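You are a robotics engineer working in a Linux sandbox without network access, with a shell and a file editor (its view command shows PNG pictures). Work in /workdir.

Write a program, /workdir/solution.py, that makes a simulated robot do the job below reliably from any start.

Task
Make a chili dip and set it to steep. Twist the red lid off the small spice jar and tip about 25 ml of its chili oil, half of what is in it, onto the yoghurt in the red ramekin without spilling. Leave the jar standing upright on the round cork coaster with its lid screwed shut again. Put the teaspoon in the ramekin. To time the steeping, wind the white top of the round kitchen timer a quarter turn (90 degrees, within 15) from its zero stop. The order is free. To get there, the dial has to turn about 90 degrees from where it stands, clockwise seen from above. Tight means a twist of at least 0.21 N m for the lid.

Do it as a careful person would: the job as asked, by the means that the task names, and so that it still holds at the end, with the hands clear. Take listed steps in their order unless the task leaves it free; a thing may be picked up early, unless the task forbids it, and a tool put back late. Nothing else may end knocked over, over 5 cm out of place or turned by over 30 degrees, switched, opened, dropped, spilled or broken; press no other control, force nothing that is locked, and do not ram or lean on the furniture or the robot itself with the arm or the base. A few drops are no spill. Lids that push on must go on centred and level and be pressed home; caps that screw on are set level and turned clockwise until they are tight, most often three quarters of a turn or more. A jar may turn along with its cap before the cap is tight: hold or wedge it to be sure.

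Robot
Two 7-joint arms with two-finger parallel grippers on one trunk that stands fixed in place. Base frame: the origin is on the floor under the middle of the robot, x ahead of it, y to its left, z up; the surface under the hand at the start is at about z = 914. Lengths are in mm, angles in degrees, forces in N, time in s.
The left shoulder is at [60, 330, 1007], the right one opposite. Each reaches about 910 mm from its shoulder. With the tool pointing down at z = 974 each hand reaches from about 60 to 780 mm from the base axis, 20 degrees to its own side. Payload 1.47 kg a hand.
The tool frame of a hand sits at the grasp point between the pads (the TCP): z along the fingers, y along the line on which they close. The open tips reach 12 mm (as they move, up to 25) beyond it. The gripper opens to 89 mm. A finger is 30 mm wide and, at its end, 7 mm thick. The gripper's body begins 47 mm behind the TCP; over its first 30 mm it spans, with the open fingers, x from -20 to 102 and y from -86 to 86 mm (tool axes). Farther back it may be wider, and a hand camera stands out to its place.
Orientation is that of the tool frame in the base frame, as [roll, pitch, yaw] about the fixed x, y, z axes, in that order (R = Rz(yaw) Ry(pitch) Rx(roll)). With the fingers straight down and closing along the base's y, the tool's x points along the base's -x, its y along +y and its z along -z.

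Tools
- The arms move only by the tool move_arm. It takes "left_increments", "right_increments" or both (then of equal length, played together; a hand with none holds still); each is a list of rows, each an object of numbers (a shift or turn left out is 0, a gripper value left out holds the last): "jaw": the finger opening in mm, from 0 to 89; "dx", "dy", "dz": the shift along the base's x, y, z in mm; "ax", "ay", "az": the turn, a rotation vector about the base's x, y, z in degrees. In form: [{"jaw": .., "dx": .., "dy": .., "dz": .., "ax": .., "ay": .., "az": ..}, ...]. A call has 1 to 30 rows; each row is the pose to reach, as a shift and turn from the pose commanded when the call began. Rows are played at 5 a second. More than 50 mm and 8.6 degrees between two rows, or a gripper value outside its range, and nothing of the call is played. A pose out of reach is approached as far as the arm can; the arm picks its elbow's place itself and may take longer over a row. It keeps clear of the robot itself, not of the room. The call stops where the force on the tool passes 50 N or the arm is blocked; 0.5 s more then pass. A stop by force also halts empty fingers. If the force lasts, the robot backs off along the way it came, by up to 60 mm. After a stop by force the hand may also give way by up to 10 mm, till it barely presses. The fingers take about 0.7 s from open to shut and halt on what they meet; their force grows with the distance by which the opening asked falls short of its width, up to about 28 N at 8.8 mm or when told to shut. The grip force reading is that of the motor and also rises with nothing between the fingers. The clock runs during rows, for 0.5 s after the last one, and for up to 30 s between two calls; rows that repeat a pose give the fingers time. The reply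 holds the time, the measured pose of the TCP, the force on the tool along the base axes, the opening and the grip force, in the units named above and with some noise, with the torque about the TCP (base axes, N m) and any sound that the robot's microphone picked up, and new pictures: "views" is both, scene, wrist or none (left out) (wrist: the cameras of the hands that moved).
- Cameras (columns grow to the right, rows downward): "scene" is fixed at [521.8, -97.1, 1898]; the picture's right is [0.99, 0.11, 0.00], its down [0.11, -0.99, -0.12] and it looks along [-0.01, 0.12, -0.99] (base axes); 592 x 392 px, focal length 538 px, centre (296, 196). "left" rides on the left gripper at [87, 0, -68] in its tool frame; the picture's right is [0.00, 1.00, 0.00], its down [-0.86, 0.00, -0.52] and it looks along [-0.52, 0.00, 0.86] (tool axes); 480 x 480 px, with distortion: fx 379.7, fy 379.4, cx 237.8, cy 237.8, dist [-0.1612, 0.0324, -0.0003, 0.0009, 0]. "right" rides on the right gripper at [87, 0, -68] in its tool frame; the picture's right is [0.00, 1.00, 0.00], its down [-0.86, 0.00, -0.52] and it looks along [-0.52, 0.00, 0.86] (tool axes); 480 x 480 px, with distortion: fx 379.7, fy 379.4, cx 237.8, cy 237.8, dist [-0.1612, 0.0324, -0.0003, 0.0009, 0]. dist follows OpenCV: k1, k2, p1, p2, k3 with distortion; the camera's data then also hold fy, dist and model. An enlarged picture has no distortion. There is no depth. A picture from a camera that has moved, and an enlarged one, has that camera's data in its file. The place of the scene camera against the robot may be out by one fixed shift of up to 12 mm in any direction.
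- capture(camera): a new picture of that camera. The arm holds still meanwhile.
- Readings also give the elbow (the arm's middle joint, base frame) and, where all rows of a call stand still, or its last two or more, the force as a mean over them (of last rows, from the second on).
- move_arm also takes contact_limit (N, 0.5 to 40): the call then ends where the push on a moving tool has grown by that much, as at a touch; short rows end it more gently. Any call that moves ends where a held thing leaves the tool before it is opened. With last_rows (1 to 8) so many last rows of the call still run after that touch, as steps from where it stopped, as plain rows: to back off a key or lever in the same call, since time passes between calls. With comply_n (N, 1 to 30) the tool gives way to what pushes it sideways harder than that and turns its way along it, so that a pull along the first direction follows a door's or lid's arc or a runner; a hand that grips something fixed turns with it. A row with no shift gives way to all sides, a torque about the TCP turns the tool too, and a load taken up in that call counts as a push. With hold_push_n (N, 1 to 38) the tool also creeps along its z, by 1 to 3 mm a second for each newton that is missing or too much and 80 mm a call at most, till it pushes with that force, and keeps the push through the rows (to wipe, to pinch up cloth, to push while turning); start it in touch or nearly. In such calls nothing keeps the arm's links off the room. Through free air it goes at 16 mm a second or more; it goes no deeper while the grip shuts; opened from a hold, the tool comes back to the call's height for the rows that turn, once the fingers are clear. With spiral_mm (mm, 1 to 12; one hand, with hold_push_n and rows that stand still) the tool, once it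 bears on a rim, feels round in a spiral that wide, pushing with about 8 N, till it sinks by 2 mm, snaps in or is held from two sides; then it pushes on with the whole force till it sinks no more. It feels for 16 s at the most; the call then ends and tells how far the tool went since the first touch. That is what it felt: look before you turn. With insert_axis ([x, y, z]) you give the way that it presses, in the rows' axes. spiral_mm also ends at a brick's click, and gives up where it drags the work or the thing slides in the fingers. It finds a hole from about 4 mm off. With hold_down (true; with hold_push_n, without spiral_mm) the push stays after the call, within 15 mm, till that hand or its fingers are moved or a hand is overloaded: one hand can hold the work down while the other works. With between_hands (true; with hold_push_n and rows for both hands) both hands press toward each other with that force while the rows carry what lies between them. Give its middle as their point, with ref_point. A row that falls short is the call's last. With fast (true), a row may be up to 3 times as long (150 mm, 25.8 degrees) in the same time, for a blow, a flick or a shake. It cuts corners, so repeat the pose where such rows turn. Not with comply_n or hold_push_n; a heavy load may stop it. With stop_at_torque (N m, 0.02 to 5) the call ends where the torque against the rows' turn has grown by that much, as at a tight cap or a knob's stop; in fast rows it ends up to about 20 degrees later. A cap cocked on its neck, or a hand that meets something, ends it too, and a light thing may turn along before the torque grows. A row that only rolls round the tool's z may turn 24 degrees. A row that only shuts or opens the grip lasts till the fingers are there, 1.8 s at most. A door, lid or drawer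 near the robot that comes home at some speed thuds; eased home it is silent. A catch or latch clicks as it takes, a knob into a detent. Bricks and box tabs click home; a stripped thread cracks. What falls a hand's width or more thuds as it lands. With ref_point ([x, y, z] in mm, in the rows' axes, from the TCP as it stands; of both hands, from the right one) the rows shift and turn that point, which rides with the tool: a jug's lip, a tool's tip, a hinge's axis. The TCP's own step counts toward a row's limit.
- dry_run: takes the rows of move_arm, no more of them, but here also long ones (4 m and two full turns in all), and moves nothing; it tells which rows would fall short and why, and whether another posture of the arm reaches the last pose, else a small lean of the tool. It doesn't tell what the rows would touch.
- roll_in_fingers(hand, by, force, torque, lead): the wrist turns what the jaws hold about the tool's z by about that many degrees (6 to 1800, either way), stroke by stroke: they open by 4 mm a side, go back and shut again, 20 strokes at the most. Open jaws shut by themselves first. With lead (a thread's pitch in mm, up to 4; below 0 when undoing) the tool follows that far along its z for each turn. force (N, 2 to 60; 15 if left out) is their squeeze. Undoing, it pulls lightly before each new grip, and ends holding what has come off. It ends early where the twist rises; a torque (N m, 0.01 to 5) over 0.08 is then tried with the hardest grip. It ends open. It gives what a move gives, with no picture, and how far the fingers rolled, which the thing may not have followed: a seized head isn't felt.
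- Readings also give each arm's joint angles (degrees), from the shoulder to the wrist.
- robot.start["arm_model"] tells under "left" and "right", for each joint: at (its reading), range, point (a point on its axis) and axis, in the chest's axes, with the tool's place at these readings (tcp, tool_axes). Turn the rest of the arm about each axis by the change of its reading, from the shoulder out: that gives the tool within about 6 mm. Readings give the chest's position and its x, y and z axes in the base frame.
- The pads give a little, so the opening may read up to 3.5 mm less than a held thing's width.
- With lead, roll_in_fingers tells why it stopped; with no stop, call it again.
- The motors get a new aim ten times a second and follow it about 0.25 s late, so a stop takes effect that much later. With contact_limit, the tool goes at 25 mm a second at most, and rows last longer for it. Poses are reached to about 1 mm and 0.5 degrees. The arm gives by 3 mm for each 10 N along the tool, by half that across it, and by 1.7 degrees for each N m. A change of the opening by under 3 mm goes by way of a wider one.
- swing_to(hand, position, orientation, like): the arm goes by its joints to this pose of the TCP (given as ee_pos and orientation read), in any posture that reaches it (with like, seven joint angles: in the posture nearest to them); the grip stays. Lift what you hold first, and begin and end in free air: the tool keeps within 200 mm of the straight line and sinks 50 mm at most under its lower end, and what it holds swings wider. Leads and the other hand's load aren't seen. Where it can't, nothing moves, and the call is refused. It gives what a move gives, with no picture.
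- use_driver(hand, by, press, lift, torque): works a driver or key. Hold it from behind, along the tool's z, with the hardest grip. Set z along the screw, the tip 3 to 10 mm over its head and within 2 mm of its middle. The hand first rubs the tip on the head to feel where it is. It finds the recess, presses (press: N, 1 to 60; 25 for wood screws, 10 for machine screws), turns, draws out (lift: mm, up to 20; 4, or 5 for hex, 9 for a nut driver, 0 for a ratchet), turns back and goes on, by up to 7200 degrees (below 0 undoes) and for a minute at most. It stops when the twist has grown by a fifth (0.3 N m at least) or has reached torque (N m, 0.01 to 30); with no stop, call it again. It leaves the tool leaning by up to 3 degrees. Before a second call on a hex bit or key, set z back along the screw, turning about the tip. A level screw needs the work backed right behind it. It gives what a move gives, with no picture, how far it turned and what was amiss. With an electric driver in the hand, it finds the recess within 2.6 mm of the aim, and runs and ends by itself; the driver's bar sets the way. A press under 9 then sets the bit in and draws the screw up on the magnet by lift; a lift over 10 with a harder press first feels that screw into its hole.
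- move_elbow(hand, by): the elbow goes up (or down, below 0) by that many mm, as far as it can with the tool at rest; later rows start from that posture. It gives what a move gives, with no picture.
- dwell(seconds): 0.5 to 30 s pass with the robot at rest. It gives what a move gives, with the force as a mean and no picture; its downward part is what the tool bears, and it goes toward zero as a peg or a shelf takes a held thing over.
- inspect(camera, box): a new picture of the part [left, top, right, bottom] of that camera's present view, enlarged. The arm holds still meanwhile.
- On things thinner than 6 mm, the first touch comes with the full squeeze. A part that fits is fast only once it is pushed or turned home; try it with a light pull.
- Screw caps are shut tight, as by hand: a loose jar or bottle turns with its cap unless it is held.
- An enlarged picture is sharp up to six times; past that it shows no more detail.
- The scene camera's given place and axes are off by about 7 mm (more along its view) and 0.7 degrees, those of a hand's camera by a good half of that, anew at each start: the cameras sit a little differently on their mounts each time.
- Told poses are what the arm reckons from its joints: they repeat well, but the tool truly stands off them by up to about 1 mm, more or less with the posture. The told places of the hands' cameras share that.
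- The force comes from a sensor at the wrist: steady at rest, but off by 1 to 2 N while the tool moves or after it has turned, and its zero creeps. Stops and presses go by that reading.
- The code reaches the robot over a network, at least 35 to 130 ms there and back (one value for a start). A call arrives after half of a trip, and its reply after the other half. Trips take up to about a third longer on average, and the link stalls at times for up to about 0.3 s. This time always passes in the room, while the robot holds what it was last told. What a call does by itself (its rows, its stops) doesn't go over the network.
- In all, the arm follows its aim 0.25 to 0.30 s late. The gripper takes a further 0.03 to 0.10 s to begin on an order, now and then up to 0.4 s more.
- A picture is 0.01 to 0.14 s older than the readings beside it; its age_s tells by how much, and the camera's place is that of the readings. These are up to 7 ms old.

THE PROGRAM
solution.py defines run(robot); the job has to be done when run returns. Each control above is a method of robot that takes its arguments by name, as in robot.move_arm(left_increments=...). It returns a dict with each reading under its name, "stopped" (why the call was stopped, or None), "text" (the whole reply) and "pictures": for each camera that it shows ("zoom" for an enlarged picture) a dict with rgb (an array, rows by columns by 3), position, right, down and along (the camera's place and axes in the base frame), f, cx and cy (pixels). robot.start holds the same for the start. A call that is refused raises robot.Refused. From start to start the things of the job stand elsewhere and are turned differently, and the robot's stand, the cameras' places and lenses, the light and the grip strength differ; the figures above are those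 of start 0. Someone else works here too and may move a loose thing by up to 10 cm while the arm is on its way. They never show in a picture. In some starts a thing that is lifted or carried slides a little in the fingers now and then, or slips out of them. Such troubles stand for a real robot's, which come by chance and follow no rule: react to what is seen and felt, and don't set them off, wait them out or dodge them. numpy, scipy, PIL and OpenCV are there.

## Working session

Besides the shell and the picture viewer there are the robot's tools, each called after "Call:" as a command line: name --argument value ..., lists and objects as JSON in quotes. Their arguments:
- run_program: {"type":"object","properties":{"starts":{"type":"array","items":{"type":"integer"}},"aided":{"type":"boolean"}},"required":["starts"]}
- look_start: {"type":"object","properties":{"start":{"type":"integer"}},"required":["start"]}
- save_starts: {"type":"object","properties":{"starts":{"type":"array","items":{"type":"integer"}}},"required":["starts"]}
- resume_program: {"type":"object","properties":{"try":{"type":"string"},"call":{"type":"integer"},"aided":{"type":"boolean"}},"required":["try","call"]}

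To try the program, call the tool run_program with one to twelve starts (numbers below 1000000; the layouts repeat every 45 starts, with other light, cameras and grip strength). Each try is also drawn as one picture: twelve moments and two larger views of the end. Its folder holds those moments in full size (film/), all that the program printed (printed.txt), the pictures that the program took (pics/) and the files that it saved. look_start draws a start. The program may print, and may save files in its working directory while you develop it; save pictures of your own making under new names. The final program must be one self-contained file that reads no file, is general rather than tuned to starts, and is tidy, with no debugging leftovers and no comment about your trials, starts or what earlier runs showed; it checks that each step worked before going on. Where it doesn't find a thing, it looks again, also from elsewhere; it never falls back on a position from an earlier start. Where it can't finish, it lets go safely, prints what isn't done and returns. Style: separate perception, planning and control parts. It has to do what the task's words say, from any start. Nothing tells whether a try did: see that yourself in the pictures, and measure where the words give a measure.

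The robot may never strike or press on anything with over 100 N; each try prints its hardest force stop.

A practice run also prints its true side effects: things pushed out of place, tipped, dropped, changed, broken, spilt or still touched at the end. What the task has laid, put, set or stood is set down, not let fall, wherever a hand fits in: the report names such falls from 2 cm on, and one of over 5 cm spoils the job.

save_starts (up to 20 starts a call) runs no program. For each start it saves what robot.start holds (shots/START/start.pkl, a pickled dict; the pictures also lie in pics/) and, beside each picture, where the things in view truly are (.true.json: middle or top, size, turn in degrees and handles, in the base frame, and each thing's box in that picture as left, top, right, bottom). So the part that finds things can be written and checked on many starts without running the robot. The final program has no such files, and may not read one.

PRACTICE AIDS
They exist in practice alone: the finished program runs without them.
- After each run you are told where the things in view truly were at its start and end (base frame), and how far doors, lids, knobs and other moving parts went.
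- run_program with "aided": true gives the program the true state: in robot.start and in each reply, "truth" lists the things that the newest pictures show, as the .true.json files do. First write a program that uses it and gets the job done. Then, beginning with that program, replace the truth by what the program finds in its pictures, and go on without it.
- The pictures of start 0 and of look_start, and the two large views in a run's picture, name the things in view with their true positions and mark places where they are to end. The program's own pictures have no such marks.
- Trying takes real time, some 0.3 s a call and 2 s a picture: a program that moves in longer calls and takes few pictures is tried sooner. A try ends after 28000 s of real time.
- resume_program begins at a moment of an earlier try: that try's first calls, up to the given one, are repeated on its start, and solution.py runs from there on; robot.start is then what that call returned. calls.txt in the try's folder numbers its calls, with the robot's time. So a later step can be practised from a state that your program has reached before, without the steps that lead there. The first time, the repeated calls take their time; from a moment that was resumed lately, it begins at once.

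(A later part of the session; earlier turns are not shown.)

Call:
run_program --starts '[35,9,41,14,17,15,5,12,27,10,13,43]' --aided true

```text
start 35: the program ran to its end; ended at 509 s after 299 calls; force stops 0; side effects: none; picture: runs/031_start35/film.png
truly, at the start (base frame, mm): spice jar middle [281.0, -2.0, 964.0], turned 19.0 degrees; ramekin middle [322.0, -156.0, 937.0], turned -116.0 degrees; coaster middle [489.0, -34.0, 917.0], turned 178.0 degrees; teaspoon middle [557.0, -197.0, 921.0], turned 126.0 degrees; dial middle [520.0, 307.0, 962.0], turned to 0.0 degrees (shut 0.0, open 355.0); lid middle [281.0, -2.0, 1008.0], turned 19.0 degrees; succulent middle [600.0, -370.0, 966.0], turned 20.0 degrees; grass leaves middle [596.0, 308.0, 1092.0], turned to 1.4 degrees (shut -85.0, open 70.0); grass leaves middle [644.0, 277.0, 1073.0], turned to 0.3 degrees (shut -85.0, open 70.0); grass leaves middle [621.0, 381.0, 1154.0], turned to 0.8 degrees (shut -85.0, open 70.0)
truly, at the end (base frame, mm): spice jar middle [489.0, -34.0, 970.0], turned 51.0 degrees; ramekin middle [322.0, -156.0, 937.0], turned -116.0 degrees; coaster middle [489.0, -34.0, 917.0], turned 178.0 degrees; teaspoon middle [349.0, -170.0, 956.0], turned 149.0 degrees; dial middle [492.0, 305.0, 962.0], turned to 88.8 degrees (shut 0.0, open 355.0); grass leaves middle [591.0, 387.0, 1104.0], turned to 2.5 degrees (shut -85.0, open 70.0); grass leaves middle [614.0, 379.0, 1153.0], turned to 1.8 degrees (shut -85.0, open 70.0); grass leaves middle [593.0, 305.0, 1089.0], turned to 2.7 degrees (shut -85.0, open 70.0); grass leaves middle [650.0, 349.0, 1160.0], turned to 0.6 degrees (shut -85.0, open 70.0); kitchen timer middle [492.0, 305.0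, 931.0], turned 130.0 degrees; grass leaves middle [667.0, 415.0, 1125.0], turned to 0.4 degrees (shut -85.0, open 70.0); grass leaves middle [660.0, 440.0, 1104.0], turned to 0.5 degrees (shut -85.0, open 70.0); grass leaves middle [672.0, 320.0, 1157.0], turned to 0.4 degrees (shut -85.0, open 70.0); grass leaves middle [643.0, 276.0, 1072.0], turned to 1.0 degrees (shut -85.0, open 70.0); succulent middle [600.0, -370.0, 966.0], turned 20.0 degrees
truly, parts that move: dial turns from 0 (shut) to 355 (open) degrees: 0 at the start, 0 to 95.4 on the way, 88.8 at the end; grass leaves turns from -85 (shut) to 70 (open) degrees: 1.4 at the start, 0 to 7.8 on the way, 0.1 at the end; grass leaves turns from -85 (shut) to 70 (open) degrees: 0.3 at the start, 0 to 0.3 on the way, 0.1 at the end; grass leaves turns from -85 (shut) to 70 (open) degrees: 0.8 at the start, 0.8 to 1.3 on the way, 1.3 at the end; grass leaves turns from -85 (shut) to 70 (open) degrees: 0 at the start, 0 to 0 on the way, 0 at the end; grass leaves turns from -85 (shut) to 70 (open) degrees: 0.1 at the start, 0.1 to 0.2 on the way, 0.1 at the end; grass leaves turns from -85 (shut) to 70 (open) degrees: 0 at the start, 0 to 0 on the way, 0 at the end; grass leaves turns from -85 (shut) to 70 (open) degrees: 0.1 at the start, 0.1 to 0.1 on the way, 0.1 at the end
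The chili dip is steeping.
sim time 509.1 calls 299 cpu 13

start 9: the program ran to its end; ended at 562 s after 323 calls; force stops 0; side effects: none; picture: runs/031_start9/film.png
truly, at the start (base frame, mm): spice jar middle [379.0, 206.0, 964.0], turned -10.0 degrees; ramekin middle [641.0, -57.0, 937.0], turned -37.0 degrees; coaster middle [653.0, 228.0, 917.0], turned 143.0 degrees; teaspoon middle [491.0, -233.0, 921.0], turned 156.0 degrees; dial middle [565.0, 425.0, 962.0], turned to 0.0 degrees (shut 0.0, open 355.0); lid middle [379.0, 206.0, 1008.0], turned -10.0 degrees
truly, at the end (base frame, mm): spice jar middle [654.0, 228.0, 970.0], turned 22.0 degrees; ramekin middle [641.0, -57.0, 937.0], turned -37.0 degrees; coaster middle [653.0, 228.0, 917.0], turned 143.0 degrees; teaspoon middle [671.0, -63.0, 955.0], turned 166.0 degrees; dial middle [537.0, 427.0, 962.0], turned to 89.8 degrees (shut 0.0, open 355.0); grass leaves middle [643.0, 447.0, 1108.0], turned to 0.8 degrees (shut -85.0, open 70.0); grass leaves middle [666.0, 445.0, 1153.0], turned to 1.8 degrees (shut -85.0, open 70.0); kitchen timer middle [537.0, 427.0, 931.0], turned -92.0 degrees; grass leaves middle [666.0, 368.0, 1091.0], turned to 2.0 degrees (shut -85.0, open 70.0); grass leaves middle [709.0, 426.0, 1160.0], turned to 0.4 degrees (shut -85.0, open 70.0)
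truly, parts that move: dial turns from 0 (shut) to 355 (open) degrees: 0 at the start, 0 to 96.2 on the way, 89.8 at the end; grass leaves turns from -85 (shut) to 70 (open) degrees: 1.4 at the start, 0 to 1.4 on the way, 0 at the end; grass leaves turns from -85 (shut) to 70 (open) degrees: 0.8 at the start, 0.8 to 0.8 on the way, 0.8 at the end; grass leaves turns from -85 (shut) to 70 (open) degrees: 0.3 at the start, 0 to 0.3 on the way, 0 at the end; grass leaves turns from -85 (shut) to 70 (open) degrees: 0.2 at the start, 0.1 to 0.2 on the way, 0.1 at the end; grass leaves turns from -85 (shut) to 70 (open) degrees: 0 at the start, 0 to 0 on the way, 0 at the end; grass leaves turns from -85 (shut) to 70 (open) degrees: 0 at the start, 0 to 0 on the way, 0 at the end; top peninsula stack drawer slides from 0 (shut) to 380 (open) mm: 0 at the start, 0 to 0 on the way, 0 at the end
The chili dip is steeping.
sim time 561.6 calls 323 cpu 13

start 41: the program ran to its end; ended at 417 s after 225 calls; force stops 0; side effects: none; picture: runs/031_start41/film.png
truly, at the start (base frame, mm): spice jar middle [534.0, 35.0, 964.0], turned -66.0 degrees; ramekin middle [529.0, -321.0, 937.0], turned 91.0 degrees; coaster middle [555.0, -176.0, 917.0], turned -49.0 degrees; teaspoon middle [661.0, -232.0, 921.0], turned -86.0 degrees; dial middle [385.0, 70.0, 962.0], turned to 0.0 degrees (shut 0.0, open 355.0); kitchen timer middle [385.0, 70.0, 931.0], turned -14.0 degrees; lid middle [534.0, 35.0, 1008.0], turned -66.0 degrees; grass leaves middle [646.0, 308.0, 1092.0], turned to 1.4 degrees (shut -85.0, open 70.0)
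truly, at the end (base frame, mm): spice jar middle [555.0, -176.0, 970.0], turned -17.0 degrees; ramekin middle [529.0, -321.0, 937.0], turned 91.0 degrees; coaster middle [555.0, -176.0, 917.0], turned -49.0 degrees; teaspoon middle [552.0, -299.0, 956.0], turned -135.0 degrees; dial middle [386.0, 69.0, 962.0], turned to 92.5 degrees (shut 0.0, open 355.0); grass leaves middle [648.0, 389.0, 1108.0], turned to 0.8 degrees (shut -85.0, open 70.0); grass leaves middle [671.0, 381.0, 1154.0], turned to 0.8 degrees (shut -85.0, open 70.0); grass leaves middle [646.0, 308.0, 1092.0], turned to 1.4 degrees (shut -85.0, open 70.0); lid middle [555.0, -176.0, 1014.0], turned 3.0 degrees; grass leaves middle [705.0, 350.0, 1160.0], turned to 0.0 degrees (shut -85.0, open 70.0)
truly, parts that move: dial turns from 0 (shut) to 355 (open) degrees: 0 at the start, 0 to 94.4 on the way, 92.5 at the end; grass leaves turns from -85 (shut) to 70 (open) degrees: 1.4 at the start, 1.4 to 1.4 on the way, 1.4 at the end; grass leaves turns from -85 (shut) to 70 (open) degrees: 0.8 at the start, 0.8 to 0.8 on the way, 0.8 at the end; grass leaves turns from -85 (shut) to 70 (open) degrees: 1.4 at the start, 0 to 1.4 on the way, 0 at the end; grass leaves turns from -85 (shut) to 70 (open) degrees: 0.3 at the start, 0 to 0.3 on the way, 0.3 at the end; grass leaves turns from -85 (shut) to 70 (open) degrees: 0.1 at the start, 0.1 to 0.2 on the way, 0.1 at the end; grass leaves turns from -85 (shut) to 70 (open) degrees: 0 at the start, 0 to 0 on the way, 0 at the end; grass leaves turns from -85 (shut) to 70 (open) degrees: 0 at the start, 0 to 0 on the way, 0 at the end
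The chili dip is steeping.
sim time 416.6 calls 225 cpu 11

start 14: the program ran to its end; ended at 519 s after 279 calls; force stops 0; side effects: none; picture: runs/031_start14/film.png
truly, at the start (base frame, mm): spice jar middle [466.0, -163.0, 964.0], turned 29.0 degrees; ramekin middle [295.0, -166.0, 937.0], turned -100.0 degrees; coaster middle [574.0, 89.0, 917.0], turned -174.0 degrees; teaspoon middle [593.0, -251.0, 921.0], turned 165.0 degrees; dial middle [435.0, 168.0, 962.0], turned to 0.0 degrees (shut 0.0, open 355.0); kitchen timer middle [435.0, 168.0, 931.0], turned -33.0 degrees; lid middle [466.0, -163.0, 1008.0], turned 29.0 degrees; grass leaves middle [596.0, 308.0, 1092.0], turned to 1.4 degrees (shut -85.0, open 70.0); grass leaves middle [644.0, 277.0, 1073.0], turned to 0.3 degrees (shut -85.0, open 70.0); grass leaves middle [675.0, 320.0, 1157.0], turned to 0.0 degrees (shut -85.0, open 70.0); grass leaves middle [655.0, 350.0, 1160.0], turned to 0.0 degrees (shut -85.0, open 70.0); grass leaves middle [598.0, 389.0, 1108.0], turned to 0.8 degrees (shut -85.0, open 70.0); grass leaves middle [621.0, 381.0, 1154.0], turned to 0.8 degrees (shut -85.0, open 70.0); grass leaves middle [717.0, 277.0, 1084.0], turned to 0.1 degrees (shut -85.0, open 70.0); grass leaves middle [730.0, 283.0, 1124.0], turned to 0.2 degrees (shut -85.0, open 70.0); grass leaves middle [734.0, 289.0, 1118.0], turned to 0.0 degrees (shut -85.0, open 70.0)
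truly, at the end (base frame, mm): spice jar middle [574.0, 88.0, 970.0], turned 34.0 degrees; ramekin middle [295.0, -166.0, 937.0], turned -100.0 degrees; coaster middle [574.0, 89.0, 917.0], turned -174.0 degrees; teaspoon middle [334.0, -156.0, 959.0], turned -165.0 degrees; dial middle [412.0, 153.0, 962.0], turned to 89.5 degrees (shut 0.0, open 355.0); grass leaves middle [598.0, 389.0, 1108.0], turned to 0.8 degrees (shut -85.0, open 70.0); grass leaves middle [621.0, 381.0, 1154.0], turned to 0.8 degrees (shut -85.0, open 70.0); grass leaves middle [596.0, 308.0, 1092.0], turned to 1.4 degrees (shut -85.0, open 70.0); grass leaves middle [655.0, 350.0, 1160.0], turned to 0.0 degrees (shut -85.0, open 70.0); grass leaves middle [675.0, 320.0, 1157.0], turned to 0.0 degrees (shut -85.0, open 70.0); grass leaves middle [674.0, 414.0, 1125.0], turned to 0.0 degrees (shut -85.0, open 70.0); grass leaves middle [668.0, 440.0, 1105.0], turned to 0.0 degrees (shut -85.0, open 70.0); kitchen timer middle [412.0, 153.0, 931.0], turned -36.0 degrees; grass leaves middle [644.0, 277.0, 1073.0], turned to 0.3 degrees (shut -85.0, open 70.0); succulent middle [600.0, -370.0, 966.0], turned 20.0 degrees
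truly, parts that move: dial turns from 0 (shut) to 355 (open) degrees: 0 at the start, 0 to 94.6 on the way, 89.5 at the end; grass leaves turns from -85 (shut) to 70 (open) degrees: 1.4 at the start, 0 to 1.4 on the way, 0 at the end; grass leaves turns from -85 (shut) to 70 (open) degrees: 0.3 at the start, 0 to 0.3 on the way, 0.3 at the end; grass leaves turns from -85 (shut) to 70 (open) degrees: 0.8 at the start, 0.8 to 0.8 on the way, 0.8 at the end; grass leaves turns from -85 (shut) to 70 (open) degrees: 0.1 at the start, 0.1 to 0.2 on the way, 0.2 at the end; grass leaves turns from -85 (shut) to 70 (open) degrees: 0 at the start, 0 to 0.1 on the way, 0 at the end; grass leaves turns from -85 (shut) to 70 (open) degrees: 0 at the start, 0 to 0 on the way, 0 at the end; grass leaves turns from -85 (shut) to 70 (open) degrees: 0.1 at the start, 0.1 to 0.1 on the way, 0.1 at the end
The chili dip is steeping.
sim time 519.0 calls 279 cpu 14

start 17: the program ran to its end; ended at 546 s after 292 calls; force stops 0; side effects: none; picture: runs/031_start17/film.png
truly, at the start (base frame, mm): spice jar middle [548.0, -52.0, 964.0], turned -171.0 degrees; ramekin middle [284.0, -132.0, 937.0], turned -21.0 degrees; coaster middle [657.0, 107.0, 917.0], turned 179.0 degrees; teaspoon middle [566.0, -185.0, 921.0], turned 66.0 degrees; dial middle [283.0, -17.0, 962.0], turned to 0.0 degrees (shut 0.0, open 355.0); lid middle [548.0, -52.0, 1008.0], turned -171.0 degrees; kitchen timer middle [283.0, -17.0, 931.0], turned 70.0 degrees; grass leaves middle [596.0, 308.0, 1092.0], turned to 1.4 degrees (shut -85.0, open 70.0); succulent middle [600.0, -370.0, 966.0], turned 20.0 degrees; grass leaves middle [644.0, 277.0, 1073.0], turned to 0.3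 degrees (shut -85.0, open 70.0); grass leaves middle [621.0, 381.0, 1154.0], turned to 0.8 degrees (shut -85.0, open 70.0); grass leaves middle [598.0, 389.0, 1108.0], turned to 0.8 degrees (shut -85.0, open 70.0); grass leaves middle [675.0, 320.0, 1157.0], turned to 0.0 degrees (shut -85.0, open 70.0); grass leaves middle [655.0, 350.0, 1160.0], turned to 0.0 degrees (shut -85.0, open 70.0)
truly, at the end (base frame, mm): spice jar middle [657.0, 107.0, 970.0], turned -129.0 degrees; ramekin middle [284.0, -132.0, 937.0], turned -21.0 degrees; coaster middle [657.0, 107.0, 917.0], turned 179.0 degrees; teaspoon middle [285.0, -162.0, 955.0], turned 113.0 degrees; dial middle [284.0, -16.0, 962.0], turned to 92.8 degrees (shut 0.0, open 355.0); grass leaves middle [598.0, 389.0, 1108.0], turned to 0.8 degrees (shut -85.0, open 70.0); grass leaves middle [621.0, 381.0, 1154.0], turned to 0.8 degrees (shut -85.0, open 70.0); grass leaves middle [596.0, 308.0, 1092.0], turned to 1.4 degrees (shut -85.0, open 70.0); grass leaves middle [655.0, 350.0, 1160.0], turned to 0.0 degrees (shut -85.0, open 70.0); grass leaves middle [675.0, 320.0, 1157.0], turned to 0.0 degrees (shut -85.0, open 70.0); grass leaves middle [674.0, 414.0, 1125.0], turned to 0.0 degrees (shut -85.0, open 70.0); grass leaves middle [668.0, 440.0, 1105.0], turned to 0.0 degrees (shut -85.0, open 70.0); grass leaves middle [644.0, 277.0, 1073.0], turned to 0.3 degrees (shut -85.0, open 70.0); succulent middle [600.0, -370.0, 966.0], turned 20.0 degrees
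truly, parts that move: dial turns from 0 (shut) to 355 (open) degrees: 0 at the start, 0 to 95.8 on the way, 92.8 at the end; grass leaves turns from -85 (shut) to 70 (open) degrees: 1.4 at the start, 0 to 1.4 on the way, 0 at the end; grass leaves turns from -85 (shut) to 70 (open) degrees: 0.3 at the start, 0 to 0.3 on the way, 0.3 at the end; grass leaves turns from -85 (shut) to 70 (open) degrees: 0.8 at the start, 0.8 to 0.8 on the way, 0.8 at the end; grass leaves turns from -85 (shut) to 70 (open) degrees: 0 at the start, 0 to 0 on the way, 0 at the end; grass leaves turns from -85 (shut) to 70 (open) degrees: 0.1 at the start, 0.1 to 0.2 on the way, 0.1 at the end; grass leaves turns from -85 (shut) to 70 (open) degrees: 0 at the start, 0 to 0 on the way, 0 at the end; grass leaves turns from -85 (shut) to 70 (open) degrees: 0.1 at the start, 0.1 to 0.1 on the way, 0.1 at the end
Trouble: the teaspoon slipped out of the right hand
The chili dip is steeping.
sim time 545.9 calls 292 cpu 13

start 15: the program ran to its end; ended at 569 s after 307 calls; force stops 0; side effects: none; picture: runs/031_start15/film.png
truly, at the start (base frame, mm): spice jar middle [273.0, 52.0, 964.0], turned -154.0 degrees; ramekin middle [575.0, 90.0, 937.0], turned 136.0 degrees; coaster middle [515.0, 230.0, 917.0], turned 78.0 degrees; teaspoon middle [654.0, -128.0, 921.0], turned 11.0 degrees; dial middle [417.0, 19.0, 962.0], turned to 0.0 degrees (shut 0.0, open 355.0); lid middle [273.0, 52.0, 1008.0], turned -154.0 degrees; kitchen timer middle [417.0, 19.0, 931.0], turned -170.0 degrees; grass leaves middle [596.0, 408.0, 1092.0], turned to 1.4 degrees (shut -85.0, open 70.0); grass leaves middle [644.0, 377.0, 1073.0], turned to 0.3 degrees (shut -85.0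, open 70.0); grass leaves middle [675.0, 420.0, 1157.0], turned to 0.0 degrees (shut -85.0, open 70.0); grass leaves middle [621.0, 481.0, 1154.0], turned to 0.8 degrees (shut -85.0, open 70.0); grass leaves middle [655.0, 450.0, 1160.0], turned to 0.0 degrees (shut -85.0, open 70.0); grass leaves middle [598.0, 489.0, 1108.0], turned to 0.8 degrees (shut -85.0, open 70.0); grass leaves middle [717.0, 377.0, 1084.0], turned to 0.1 degrees (shut -85.0, open 70.0); grass leaves middle [730.0, 383.0, 1124.0], turned to 0.2 degrees (shut -85.0, open 70.0)
truly, at the end (base frame, mm): spice jar middle [516.0, 230.0, 970.0], turned -114.0 degrees; ramekin middle [575.0, 90.0, 937.0], turned 136.0 degrees; coaster middle [515.0, 230.0, 917.0], turned 78.0 degrees; teaspoon middle [584.0, 122.0, 956.0], turned -106.0 degrees; dial middle [418.0, 18.0, 962.0], turned to 90.7 degrees (shut 0.0, open 355.0); grass leaves middle [596.0, 408.0, 1092.0], turned to 1.4 degrees (shut -85.0, open 70.0); grass leaves middle [598.0, 489.0, 1108.0], turned to 0.8 degrees (shut -85.0, open 70.0); grass leaves middle [621.0, 481.0, 1154.0], turned to 0.8 degrees (shut -85.0, open 70.0); lid middle [516.0, 230.0, 1015.0], turned -118.0 degrees; grass leaves middle [655.0, 450.0, 1160.0], turned to 0.0 degrees (shut -85.0, open 70.0); grass leaves middle [644.0, 377.0, 1073.0], turned to 0.3 degrees (shut -85.0, open 70.0); grass leaves middle [675.0, 420.0, 1157.0], turned to 0.0 degrees (shut -85.0, open 70.0); measuring jug middle [600.0, -480.0, 986.0], turned 100.0 degrees; grass leaves middle [674.0, 514.0, 1125.0], turned to 0.0 degrees (shut -85.0, open 70.0); grass leaves middle [668.0, 540.0, 1105.0], turned to 0.0 degrees (shut -85.0, open 70.0)
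truly, parts that move: dial turns from 0 (shut) to 355 (open) degrees: 0 at the start, 0 to 94.2 on the way, 90.7 at the end; grass leaves turns from -85 (shut) to 70 (open) degrees: 1.4 at the start, 0 to 1.4 on the way, 0 at the end; grass leaves turns from -85 (shut) to 70 (open) degrees: 0.3 at the start, 0 to 0.3 on the way, 0 at the end; grass leaves turns from -85 (shut) to 70 (open) degrees: 0.8 at the start, 0.8 to 0.8 on the way, 0.8 at the end; grass leaves turns from -85 (shut) to 70 (open) degrees: 0.1 at the start, 0.1 to 0.2 on the way, 0.2 at the end; grass leaves turns from -85 (shut) to 70 (open) degrees: 0 at the start, 0 to 0 on the way, 0 at the end; grass leaves turns from -85 (shut) to 70 (open) degrees: 0.1 at the start, 0.1 to 0.1 on the way, 0.1 at the end; grass leaves turns from -85 (shut) to 70 (open) degrees: 0 at the start, 0 to 0.1 on the way, 0 at the end
The chili dip is steeping.
sim time 569.3 calls 307 cpu 13

start 5: the program ran to its end; ended at 438 s after 240 calls; force stops 0; side effects: none; picture: runs/031_start5/film.png
truly, at the start (base frame, mm): spice jar middle [376.0, 249.0, 964.0], turned 89.0 degrees; ramekin middle [628.0, 3.0, 937.0], turned -90.0 degrees; coaster middle [650.0, 199.0, 917.0], turned 172.0 degrees; teaspoon middle [406.0, -160.0, 921.0], turned 40.0 degrees; dial middle [526.0, -43.0, 962.0], turned to 0.0 degrees (shut 0.0, open 355.0); lid middle [376.0, 249.0, 1008.0], turned 89.0 degrees; grass leaves middle [596.0, 358.0, 1092.0], turned to 1.4 degrees (shut -85.0, open 70.0); grass leaves middle [644.0, 327.0, 1073.0], turned to 0.3 degrees (shut -85.0, open 70.0); grass leaves middle [598.0, 439.0, 1108.0], turned to 0.8 degrees (shut -85.0, open 70.0); grass leaves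 middle [621.0, 431.0, 1154.0], turned to 0.8 degrees (shut -85.0, open 70.0); succulent middle [600.0, -320.0, 966.0], turned 20.0 degrees; grass leaves middle [655.0, 400.0, 1160.0], turned to 0.0 degrees (shut -85.0, open 70.0); grass leaves middle [675.0, 370.0, 1157.0], turned to 0.0 degrees (shut -85.0, open 70.0); measuring jug middle [600.0, -530.0, 986.0], turned 100.0 degrees; grass leaves middle [717.0, 327.0, 1084.0], turned to 0.1 degrees (shut -85.0, open 70.0); kitchen timer middle [526.0, -43.0, 931.0], turned -90.0 degrees
truly, at the end (base frame, mm): spice jar middle [650.0, 199.0, 970.0], turned 106.0 degrees; ramekin middle [628.0, 3.0, 937.0], turned -89.0 degrees; coaster middle [650.0, 199.0, 917.0], turned 172.0 degrees; teaspoon middle [635.0, -25.0, 955.0], turned 103.0 degrees; dial middle [527.0, -43.0, 962.0], turned to 92.5 degrees (shut 0.0, open 355.0); grass leaves middle [598.0, 439.0, 1108.0], turned to 0.8 degrees (shut -85.0, open 70.0); grass leaves middle [596.0, 358.0, 1092.0], turned to 1.4 degrees (shut -85.0, open 70.0); grass leaves middle [621.0, 431.0, 1154.0], turned to 0.8 degrees (shut -85.0, open 70.0); grass leaves middle [655.0, 400.0, 1160.0], turned to 0.0 degrees (shut -85.0, open 70.0); grass leaves middle [675.0, 370.0, 1157.0], turned to 0.0 degrees (shut -85.0, open 70.0); grass leaves middle [644.0, 327.0, 1073.0], turned to 0.3 degrees (shut -85.0, open 70.0); measuring jug middle [600.0, -530.0, 986.0], turned 100.0 degrees
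truly, parts that move: dial turns from 0 (shut) to 355 (open) degrees: 0 at the start, 0 to 94.5 on the way, 92.5 at the end; grass leaves turns from -85 (shut) to 70 (open) degrees: 1.4 at the start, 0 to 1.4 on the way, 0 at the end; grass leaves turns from -85 (shut) to 70 (open) degrees: 0.3 at the start, 0 to 0.3 on the way, 0.3 at the end; grass leaves turns from -85 (shut) to 70 (open) degrees: 0.8 at the start, 0.8 to 0.8 on the way, 0.8 at the end; grass leaves turns from -85 (shut) to 70 (open) degrees: 0.1 at the start, 0.1 to 0.2 on the way, 0.1 at the end; grass leaves turns from -85 (shut) to 70 (open) degrees: 0 at the start, 0 to 0.1 on the way, 0 at the end; grass leaves turns from -85 (shut) to 70 (open) degrees: 0 at the start, 0 to 0 on the way, 0 at the end; grass leaves turns from -85 (shut) to 70 (open) degrees: 0.1 at the start, 0.1 to 0.1 on the way, 0.1 at the end
The chili dip is steeping.
sim time 437.8 calls 240 cpu 12

start 12: the program ran to its end; ended at 433 s after 242 calls; force stops 0; side effects: none; picture: runs/031_start12/film.png
truly, at the start (base frame, mm): spice jar middle [288.0, 64.0, 964.0], turned 165.0 degrees; ramekin middle [396.0, -308.0, 937.0], turned 175.0 degrees; coaster middle [621.0, 190.0, 917.0], turned 7.0 degrees; teaspoon middle [586.0, 76.0, 921.0], turned 15.0 degrees; dial middle [347.0, 159.0, 962.0], turned to 0.0 degrees (shut 0.0, open 355.0); lid middle [288.0, 64.0, 1008.0], turned 165.0 degrees; kitchen timer middle [347.0, 159.0, 931.0], turned -162.0 degrees; grass leaves middle [596.0, 358.0, 1092.0], turned to 1.4 degrees (shut -85.0, open 70.0); grass leaves middle [644.0, 327.0, 1073.0], turned to 0.3 degrees (shut -85.0, open 70.0); grass leaves middle [675.0, 370.0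, 1157.0], turned to 0.0 degrees (shut -85.0, open 70.0); grass leaves middle [621.0, 431.0, 1154.0], turned to 0.8 degrees (shut -85.0, open 70.0); grass leaves middle [655.0, 400.0, 1160.0], turned to 0.0 degrees (shut -85.0, open 70.0); grass leaves middle [598.0, 439.0, 1108.0], turned to 0.8 degrees (shut -85.0, open 70.0); grass leaves middle [717.0, 327.0, 1084.0], turned to 0.1 degrees (shut -85.0, open 70.0)
truly, at the end (base frame, mm): spice jar middle [621.0, 191.0, 970.0], turned -144.0 degrees; ramekin middle [396.0, -308.0, 937.0], turned 175.0 degrees; coaster middle [621.0, 190.0, 917.0], turned 7.0 degrees; teaspoon middle [403.0, -335.0, 955.0], turned 104.0 degrees; dial middle [347.0, 158.0, 962.0], turned to 92.0 degrees (shut 0.0, open 355.0); grass leaves middle [598.0, 439.0, 1108.0], turned to 0.8 degrees (shut -85.0, open 70.0); grass leaves middle [596.0, 358.0, 1092.0], turned to 1.4 degrees (shut -85.0, open 70.0); grass leaves middle [621.0, 431.0, 1154.0], turned to 0.8 degrees (shut -85.0, open 70.0); grass leaves middle [655.0, 400.0, 1160.0], turned to 0.0 degrees (shut -85.0, open 70.0); kitchen timer middle [347.0, 158.0, 931.0], turned -163.0 degrees; grass leaves middle [675.0, 370.0, 1157.0], turned to 0.0 degrees (shut -85.0, open 70.0); grass leaves middle [644.0, 327.0, 1073.0], turned to 0.3 degrees (shut -85.0, open 70.0); measuring jug middle [600.0, -530.0, 986.0], turned 100.0 degrees
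truly, parts that move: dial turns from 0 (shut) to 355 (open) degrees: 0 at the start, 0 to 95.6 on the way, 92 at the end; grass leaves turns from -85 (shut) to 70 (open) degrees: 1.4 at the start, 0 to 1.4 on the way, 0 at the end; grass leaves turns from -85 (shut) to 70 (open) degrees: 0.3 at the start, 0 to 0.3 on the way, 0.3 at the end; grass leaves turns from -85 (shut) to 70 (open) degrees: 0.8 at the start, 0.8 to 0.8 on the way, 0.8 at the end; grass leaves turns from -85 (shut) to 70 (open) degrees: 0.1 at the start, 0.1 to 0.2 on the way, 0.1 at the end; grass leaves turns from -85 (shut) to 70 (open) degrees: 0.1 at the start, 0.1 to 0.1 on the way, 0.1 at the end; grass leaves turns from -85 (shut) to 70 (open) degrees: 0 at the start, 0 to 0.1 on the way, 0.1 at the end; grass leaves turns from -85 (shut) to 70 (open) degrees: 0 at the start, 0 to 0 on the way, 0 at the end
The chili dip is steeping.
sim time 432.8 calls 242 cpu 11

start 27: the program ran to its end; ended at 589 s after 329 calls; force stops 0; side effects: none; picture: runs/031_start27/film.png
truly, at the start (base frame, mm): spice jar middle [419.0, 159.0, 964.0], turned 134.0 degrees; ramekin middle [293.0, -104.0, 937.0], turned 143.0 degrees; coaster middle [436.0, -152.0, 917.0], turned -30.0 degrees; teaspoon middle [627.0, -162.0, 921.0], turned 112.0 degrees; dial middle [557.0, 200.0, 962.0], turned to 0.0 degrees (shut 0.0, open 355.0); lid middle [419.0, 159.0, 1008.0], turned 134.0 degrees; grass leaves middle [596.0, 358.0, 1092.0], turned to 1.4 degrees (shut -85.0, open 70.0); grass leaves middle [644.0, 327.0, 1073.0], turned to 0.3 degrees (shut -85.0, open 70.0); grass leaves middle [621.0, 431.0, 1154.0], turned to 0.8 degrees (shut -85.0, open 70.0); grass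 leaves middle [598.0, 439.0, 1108.0], turned to 0.8 degrees (shut -85.0, open 70.0); kitchen timer middle [557.0, 200.0, 931.0], turned -119.0 degrees; grass leaves middle [655.0, 400.0, 1160.0], turned to 0.0 degrees (shut -85.0, open 70.0); grass leaves middle [675.0, 370.0, 1157.0], turned to 0.0 degrees (shut -85.0, open 70.0); grass leaves middle [717.0, 327.0, 1084.0], turned to 0.1 degrees (shut -85.0, open 70.0); grass leaves middle [730.0, 333.0, 1124.0], turned to 0.2 degrees (shut -85.0, open 70.0); grass leaves middle [734.0, 339.0, 1118.0], turned to 0.0 degrees (shut -85.0, open 70.0)
truly, at the end (base frame, mm): spice jar middle [432.0, -149.0, 970.0], turned 127.0 degrees; ramekin middle [293.0, -104.0, 937.0], turned 143.0 degrees; coaster middle [436.0, -152.0, 917.0], turned -30.0 degrees; teaspoon middle [316.0, -127.0, 956.0], turned 136.0 degrees; dial middle [544.0, 176.0, 962.0], turned to 90.7 degrees (shut 0.0, open 355.0); grass leaves middle [598.0, 439.0, 1108.0], turned to 0.8 degrees (shut -85.0, open 70.0); grass leaves middle [596.0, 358.0, 1092.0], turned to 1.4 degrees (shut -85.0, open 70.0); grass leaves middle [621.0, 431.0, 1154.0], turned to 0.8 degrees (shut -85.0, open 70.0); lid middle [432.0, -149.0, 1015.0], turned 141.0 degrees; grass leaves middle [655.0, 400.0, 1160.0], turned to 0.0 degrees (shut -85.0, open 70.0); grass leaves middle [675.0, 370.0, 1157.0], turned to 0.0 degrees (shut -85.0, open 70.0); grass leaves middle [644.0, 327.0, 1073.0], turned to 0.3 degrees (shut -85.0, open 70.0); grass leaves middle [674.0, 464.0, 1125.0], turned to 0.0 degrees (shut -85.0, open 70.0); grass leaves middle [668.0, 490.0, 1105.0], turned to 0.0 degrees (shut -85.0, open 70.0); measuring jug middle [600.0, -530.0, 986.0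], turned 100.0 degrees
truly, parts that move: dial turns from 0 (shut) to 355 (open) degrees: 0 at the start, 0 to 95.4 on the way, 90.7 at the end; grass leaves turns from -85 (shut) to 70 (open) degrees: 1.4 at the start, 0 to 1.4 on the way, 0 at the end; grass leaves turns from -85 (shut) to 70 (open) degrees: 0.3 at the start, 0 to 0.3 on the way, 0.3 at the end; grass leaves turns from -85 (shut) to 70 (open) degrees: 0.8 at the start, 0.8 to 0.8 on the way, 0.8 at the end; grass leaves turns from -85 (shut) to 70 (open) degrees: 0.1 at the start, 0.1 to 0.2 on the way, 0.2 at the end; grass leaves turns from -85 (shut) to 70 (open) degrees: 0 at the start, 0 to 0.1 on the way, 0 at the end; grass leaves turns from -85 (shut) to 70 (open) degrees: 0 at the start, 0 to 0 on the way, 0 at the end; grass leaves turns from -85 (shut) to 70 (open) degrees: 0.1 at the start, 0.1 to 0.1 on the way, 0.1 at the end
Trouble: the teaspoon slipped out of the right hand
The chili dip is steeping.
sim time 588.5 calls 329 cpu 15

start 10: the program ran to its end; ended at 472 s after 262 calls; force stops 0; side effects: none; picture: runs/031_start10/film.png
truly, at the start (base frame, mm): spice jar middle [433.0, 19.0, 964.0], turned -47.0 degrees; ramekin middle [457.0, -161.0, 937.0], turned -122.0 degrees; coaster middle [485.0, 235.0, 917.0], turned 142.0 degrees; teaspoon middle [625.0, -142.0, 921.0], turned -9.0 degrees; dial middle [347.0, 92.0, 962.0], turned to 0.0 degrees (shut 0.0, open 355.0); lid middle [433.0, 19.0, 1008.0], turned -47.0 degrees; kitchen timer middle [347.0, 92.0, 931.0], turned 146.0 degrees; grass leaves middle [596.0, 358.0, 1092.0], turned to 1.4 degrees (shut -85.0, open 70.0); grass leaves middle [644.0, 327.0, 1073.0], turned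 to 0.3 degrees (shut -85.0, open 70.0); grass leaves middle [621.0, 431.0, 1154.0], turned to 0.8 degrees (shut -85.0, open 70.0); grass leaves middle [675.0, 370.0, 1157.0], turned to 0.0 degrees (shut -85.0, open 70.0); grass leaves middle [598.0, 439.0, 1108.0], turned to 0.8 degrees (shut -85.0, open 70.0); grass leaves middle [655.0, 400.0, 1160.0], turned to 0.0 degrees (shut -85.0, open 70.0); succulent middle [600.0, -320.0, 966.0], turned 20.0 degrees; grass leaves middle [717.0, 327.0, 1084.0], turned to 0.1 degrees (shut -85.0, open 70.0); grass leaves middle [730.0, 333.0, 1124.0], turned to 0.2 degrees (shut -85.0, open 70.0)
truly, at the end (base frame, mm): spice jar middle [485.0, 233.0, 970.0], turned -69.0 degrees; ramekin middle [457.0, -161.0, 937.0], turned -122.0 degrees; coaster middle [485.0, 235.0, 917.0], turned 142.0 degrees; teaspoon middle [424.0, -151.0, 957.0], turned -15.0 degrees; dial middle [348.0, 91.0, 962.0], turned to 91.7 degrees (shut 0.0, open 355.0); lid middle [485.0, 233.0, 1015.0], turned -89.0 degrees; grass leaves middle [598.0, 439.0, 1107.0], turned to 0.9 degrees (shut -85.0, open 70.0); grass leaves middle [620.0, 431.0, 1154.0], turned to 0.9 degrees (shut -85.0, open 70.0); grass leaves middle [593.0, 357.0, 1073.0], turned to 10.7 degrees (shut -85.0, open 70.0); grass leaves middle [655.0, 400.0, 1160.0], turned to 0.1 degrees (shut -85.0, open 70.0); grass leaves middle [675.0, 370.0, 1157.0], turned to 0.1 degrees (shut -85.0, open 70.0); grass leaves middle [644.0, 327.0, 1073.0], turned to 0.4 degrees (shut -85.0, open 70.0); grass leaves middle [674.0, 464.0, 1125.0], turned to 0.1 degrees (shut -85.0, open 70.0); grass leaves middle [668.0, 490.0, 1105.0], turned to 0.1 degrees (shut -85.0, open 70.0); measuring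 jug middle [600.0, -530.0, 986.0], turned 100.0 degrees
truly, parts that move: dial turns from 0 (shut) to 355 (open) degrees: 0 at the start, 0 to 95.2 on the way, 91.7 at the end; grass leaves turns from -85 (shut) to 70 (open) degrees: 1.4 at the start, 0 to 10.7 on the way, 0.1 at the end; grass leaves turns from -85 (shut) to 70 (open) degrees: 0.3 at the start, 0 to 0.4 on the way, 0.4 at the end; grass leaves turns from -85 (shut) to 70 (open) degrees: 0.8 at the start, 0.8 to 0.9 on the way, 0.9 at the end; grass leaves turns from -85 (shut) to 70 (open) degrees: 0.1 at the start, 0.1 to 0.2 on the way, 0.2 at the end; grass leaves turns from -85 (shut) to 70 (open) degrees: 0 at the start, 0 to 0.1 on the way, 0.1 at the end; grass leaves turns from -85 (shut) to 70 (open) degrees: 0 at the start, 0 to 0.1 on the way, 0.1 at the end; grass leaves turns from -85 (shut) to 70 (open) degrees: 0.1 at the start, 0.1 to 0.1 on the way, 0.1 at the end
The chili dip is steeping.
sim time 472.0 calls 262 cpu 11

start 13: the program ran to its end; ended at 394 s after 216 calls; force stops 0; side effects: none; picture: runs/031_start13/film.png
truly, at the start (base frame, mm): spice jar middle [307.0, -37.0, 964.0], turned -97.0 degrees; ramekin middle [431.0, 72.0, 937.0], turned -76.0 degrees; coaster middle [566.0, -4.0, 917.0], turned 24.0 degrees; teaspoon middle [716.0, -286.0, 921.0], turned 80.0 degrees; dial middle [304.0, 93.0, 962.0], turned to 0.0 degrees (shut 0.0, open 355.0); lid middle [307.0, -37.0, 1008.0], turned -97.0 degrees; kitchen timer middle [304.0, 93.0, 931.0], turned 30.0 degrees; succulent middle [600.0, -320.0, 966.0], turned 20.0 degrees; grass leaves middle [596.0, 358.0, 1092.0], turned to 1.4 degrees (shut -85.0, open 70.0);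 grass leaves middle [644.0, 327.0, 1073.0], turned to 0.3 degrees (shut -85.0, open 70.0)
truly, at the end (base frame, mm): spice jar middle [566.0, -4.0, 970.0], turned -69.0 degrees; ramekin middle [431.0, 72.0, 937.0], turned -76.0 degrees; coaster middle [566.0, -4.0, 917.0], turned 24.0 degrees; teaspoon middle [441.0, 40.0, 956.0], turned 105.0 degrees; dial middle [304.0, 92.0, 962.0], turned to 93.5 degrees (shut 0.0, open 355.0); grass leaves middle [596.0, 358.0, 1092.0], turned to 1.4 degrees (shut -85.0, open 70.0); grass leaves middle [644.0, 327.0, 1073.0], turned to 0.3 degrees (shut -85.0, open 70.0); kitchen timer middle [304.0, 92.0, 931.0], turned 30.0 degrees; measuring jug middle [600.0, -530.0, 986.0], turned 100.0 degrees
truly, parts that move: dial turns from 0 (shut) to 355 (open) degrees: 0 at the start, 0 to 95.6 on the way, 93.5 at the end; grass leaves turns from -85 (shut) to 70 (open) degrees: 1.4 at the start, 0 to 1.4 on the way, 1.4 at the end; grass leaves turns from -85 (shut) to 70 (open) degrees: 0.3 at the start, 0 to 0.3 on the way, 0.3 at the end; grass leaves turns from -85 (shut) to 70 (open) degrees: 0.1 at the start, 0.1 to 0.2 on the way, 0.1 at the end; grass leaves turns from -85 (shut) to 70 (open) degrees: 0.1 at the start, 0 to 0.1 on the way, 0 at the end; grass leaves turns from -85 (shut) to 70 (open) degrees: 0.8 at the start, 0.8 to 0.8 on the way, 0.8 at the end; grass leaves turns from -85 (shut) to 70 (open) degrees: 0.1 at the start, 0.1 to 0.1 on the way, 0.1 at the end; grass leaves turns from -85 (shut) to 70 (open) degrees: 0 at the start, 0 to 0 on the way, 0 at the end
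The chili dip is steeping.
sim time 393.7 calls 216 cpu 11

start 43: the program ran to its end; ended at 415 s after 225 calls; force stops 0; side effects: none; picture: runs/031_start43/film.png
truly, at the start (base frame, mm): spice jar middle [272.0, 175.0, 935.0], turned 94.0 degrees; ramekin middle [412.0, -25.0, 937.0], turned -164.0 degrees; coaster middle [693.0, 150.0, 917.0], turned -14.0 degrees; teaspoon middle [455.0, -191.0, 921.0], turned 54.0 degrees; dial middle [420.0, 318.0, 962.0], turned to 0.0 degrees (shut 0.0, open 355.0); lid middle [316.0, 178.0, 935.0], turned 94.0 degrees; kitchen timer middle [420.0, 318.0, 931.0], turned 61.0 degrees; grass leaves middle [596.0, 408.0, 1092.0], turned to 1.4 degrees (shut -85.0, open 70.0); grass leaves middle [621.0, 481.0, 1154.0], turned to 0.8 degrees (shut -85.0, open 70.0); grass leaves middle [598.0, 489.0, 1108.0], turned to 0.8 degrees (shut -85.0, open 70.0); succulent middle [600.0, -270.0, 966.0], turned 20.0 degrees; top peninsula stack drawer middle [440.0, 40.0, 771.0], slid to 0.0 (shut 0.0, open 380.0); grass leaves middle [655.0, 450.0, 1160.0], turned to 0.0 degrees (shut -85.0, open 70.0); grass leaves middle [644.0, 377.0, 1073.0], turned to 0.3 degrees (shut -85.0, open 70.0); grass leaves middle [675.0, 420.0, 1157.0], turned to 0.0 degrees (shut -85.0, open 70.0)
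truly, at the end (base frame, mm): spice jar middle [693.0, 149.0, 970.0], turned 141.0 degrees; ramekin middle [412.0, -25.0, 937.0], turned -164.0 degrees; coaster middle [693.0, 150.0, 917.0], turned -14.0 degrees; teaspoon middle [399.0, -48.0, 954.0], turned 60.0 degrees; dial middle [421.0, 317.0, 962.0], turned to 92.8 degrees (shut 0.0, open 355.0); grass leaves middle [596.0, 408.0, 1092.0], turned to 1.4 degrees (shut -85.0, open 70.0); kitchen timer middle [421.0, 317.0, 931.0], turned 59.0 degrees; grass leaves middle [598.0, 489.0, 1108.0], turned to 0.8 degrees (shut -85.0, open 70.0); grass leaves middle [621.0, 481.0, 1154.0], turned to 0.8 degrees (shut -85.0, open 70.0); grass leaves middle [655.0, 450.0, 1160.0], turned to 0.0 degrees (shut -85.0, open 70.0); grass leaves middle [644.0, 377.0, 1073.0], turned to 0.3 degrees (shut -85.0, open 70.0); grass leaves middle [675.0, 420.0, 1157.0], turned to 0.0 degrees (shut -85.0, open 70.0); measuring jug middle [600.0, -480.0, 986.0], turned 100.0 degrees; grass leaves middle [674.0, 514.0, 1125.0], turned to 0.0 degrees (shut -85.0, open 70.0); grass leaves middle [668.0, 540.0, 1105.0], turned to 0.0 degrees (shut -85.0, open 70.0)
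truly, parts that move: dial turns from 0 (shut) to 355 (open) degrees: 0 at the start, 0 to 94.8 on the way, 92.8 at the end; grass leaves turns from -85 (shut) to 70 (open) degrees: 1.4 at the start, 0 to 1.4 on the way, 0 at the end; grass leaves turns from -85 (shut) to 70 (open) degrees: 0.8 at the start, 0.8 to 0.8 on the way, 0.8 at the end; top peninsula stack drawer slides from 0 (shut) to 380 (open) mm: 0 at the start, 0 to 0 on the way, 0 at the end; grass leaves turns from -85 (shut) to 70 (open) degrees: 0.3 at the start, 0 to 0.3 on the way, 0 at the end; grass leaves turns from -85 (shut) to 70 (open) degrees: 0 at the start, 0 to 0 on the way, 0 at the end; grass leaves turns from -85 (shut) to 70 (open) degrees: 0.2 at the start, 0.1 to 0.2 on the way, 0.2 at the end; grass leaves turns from -85 (shut) to 70 (open) degrees: 0 at the start, 0 to 0.1 on the way, 0 at the end
The chili dip is steeping.
sim time 414.6 calls 225 cpu 11
```

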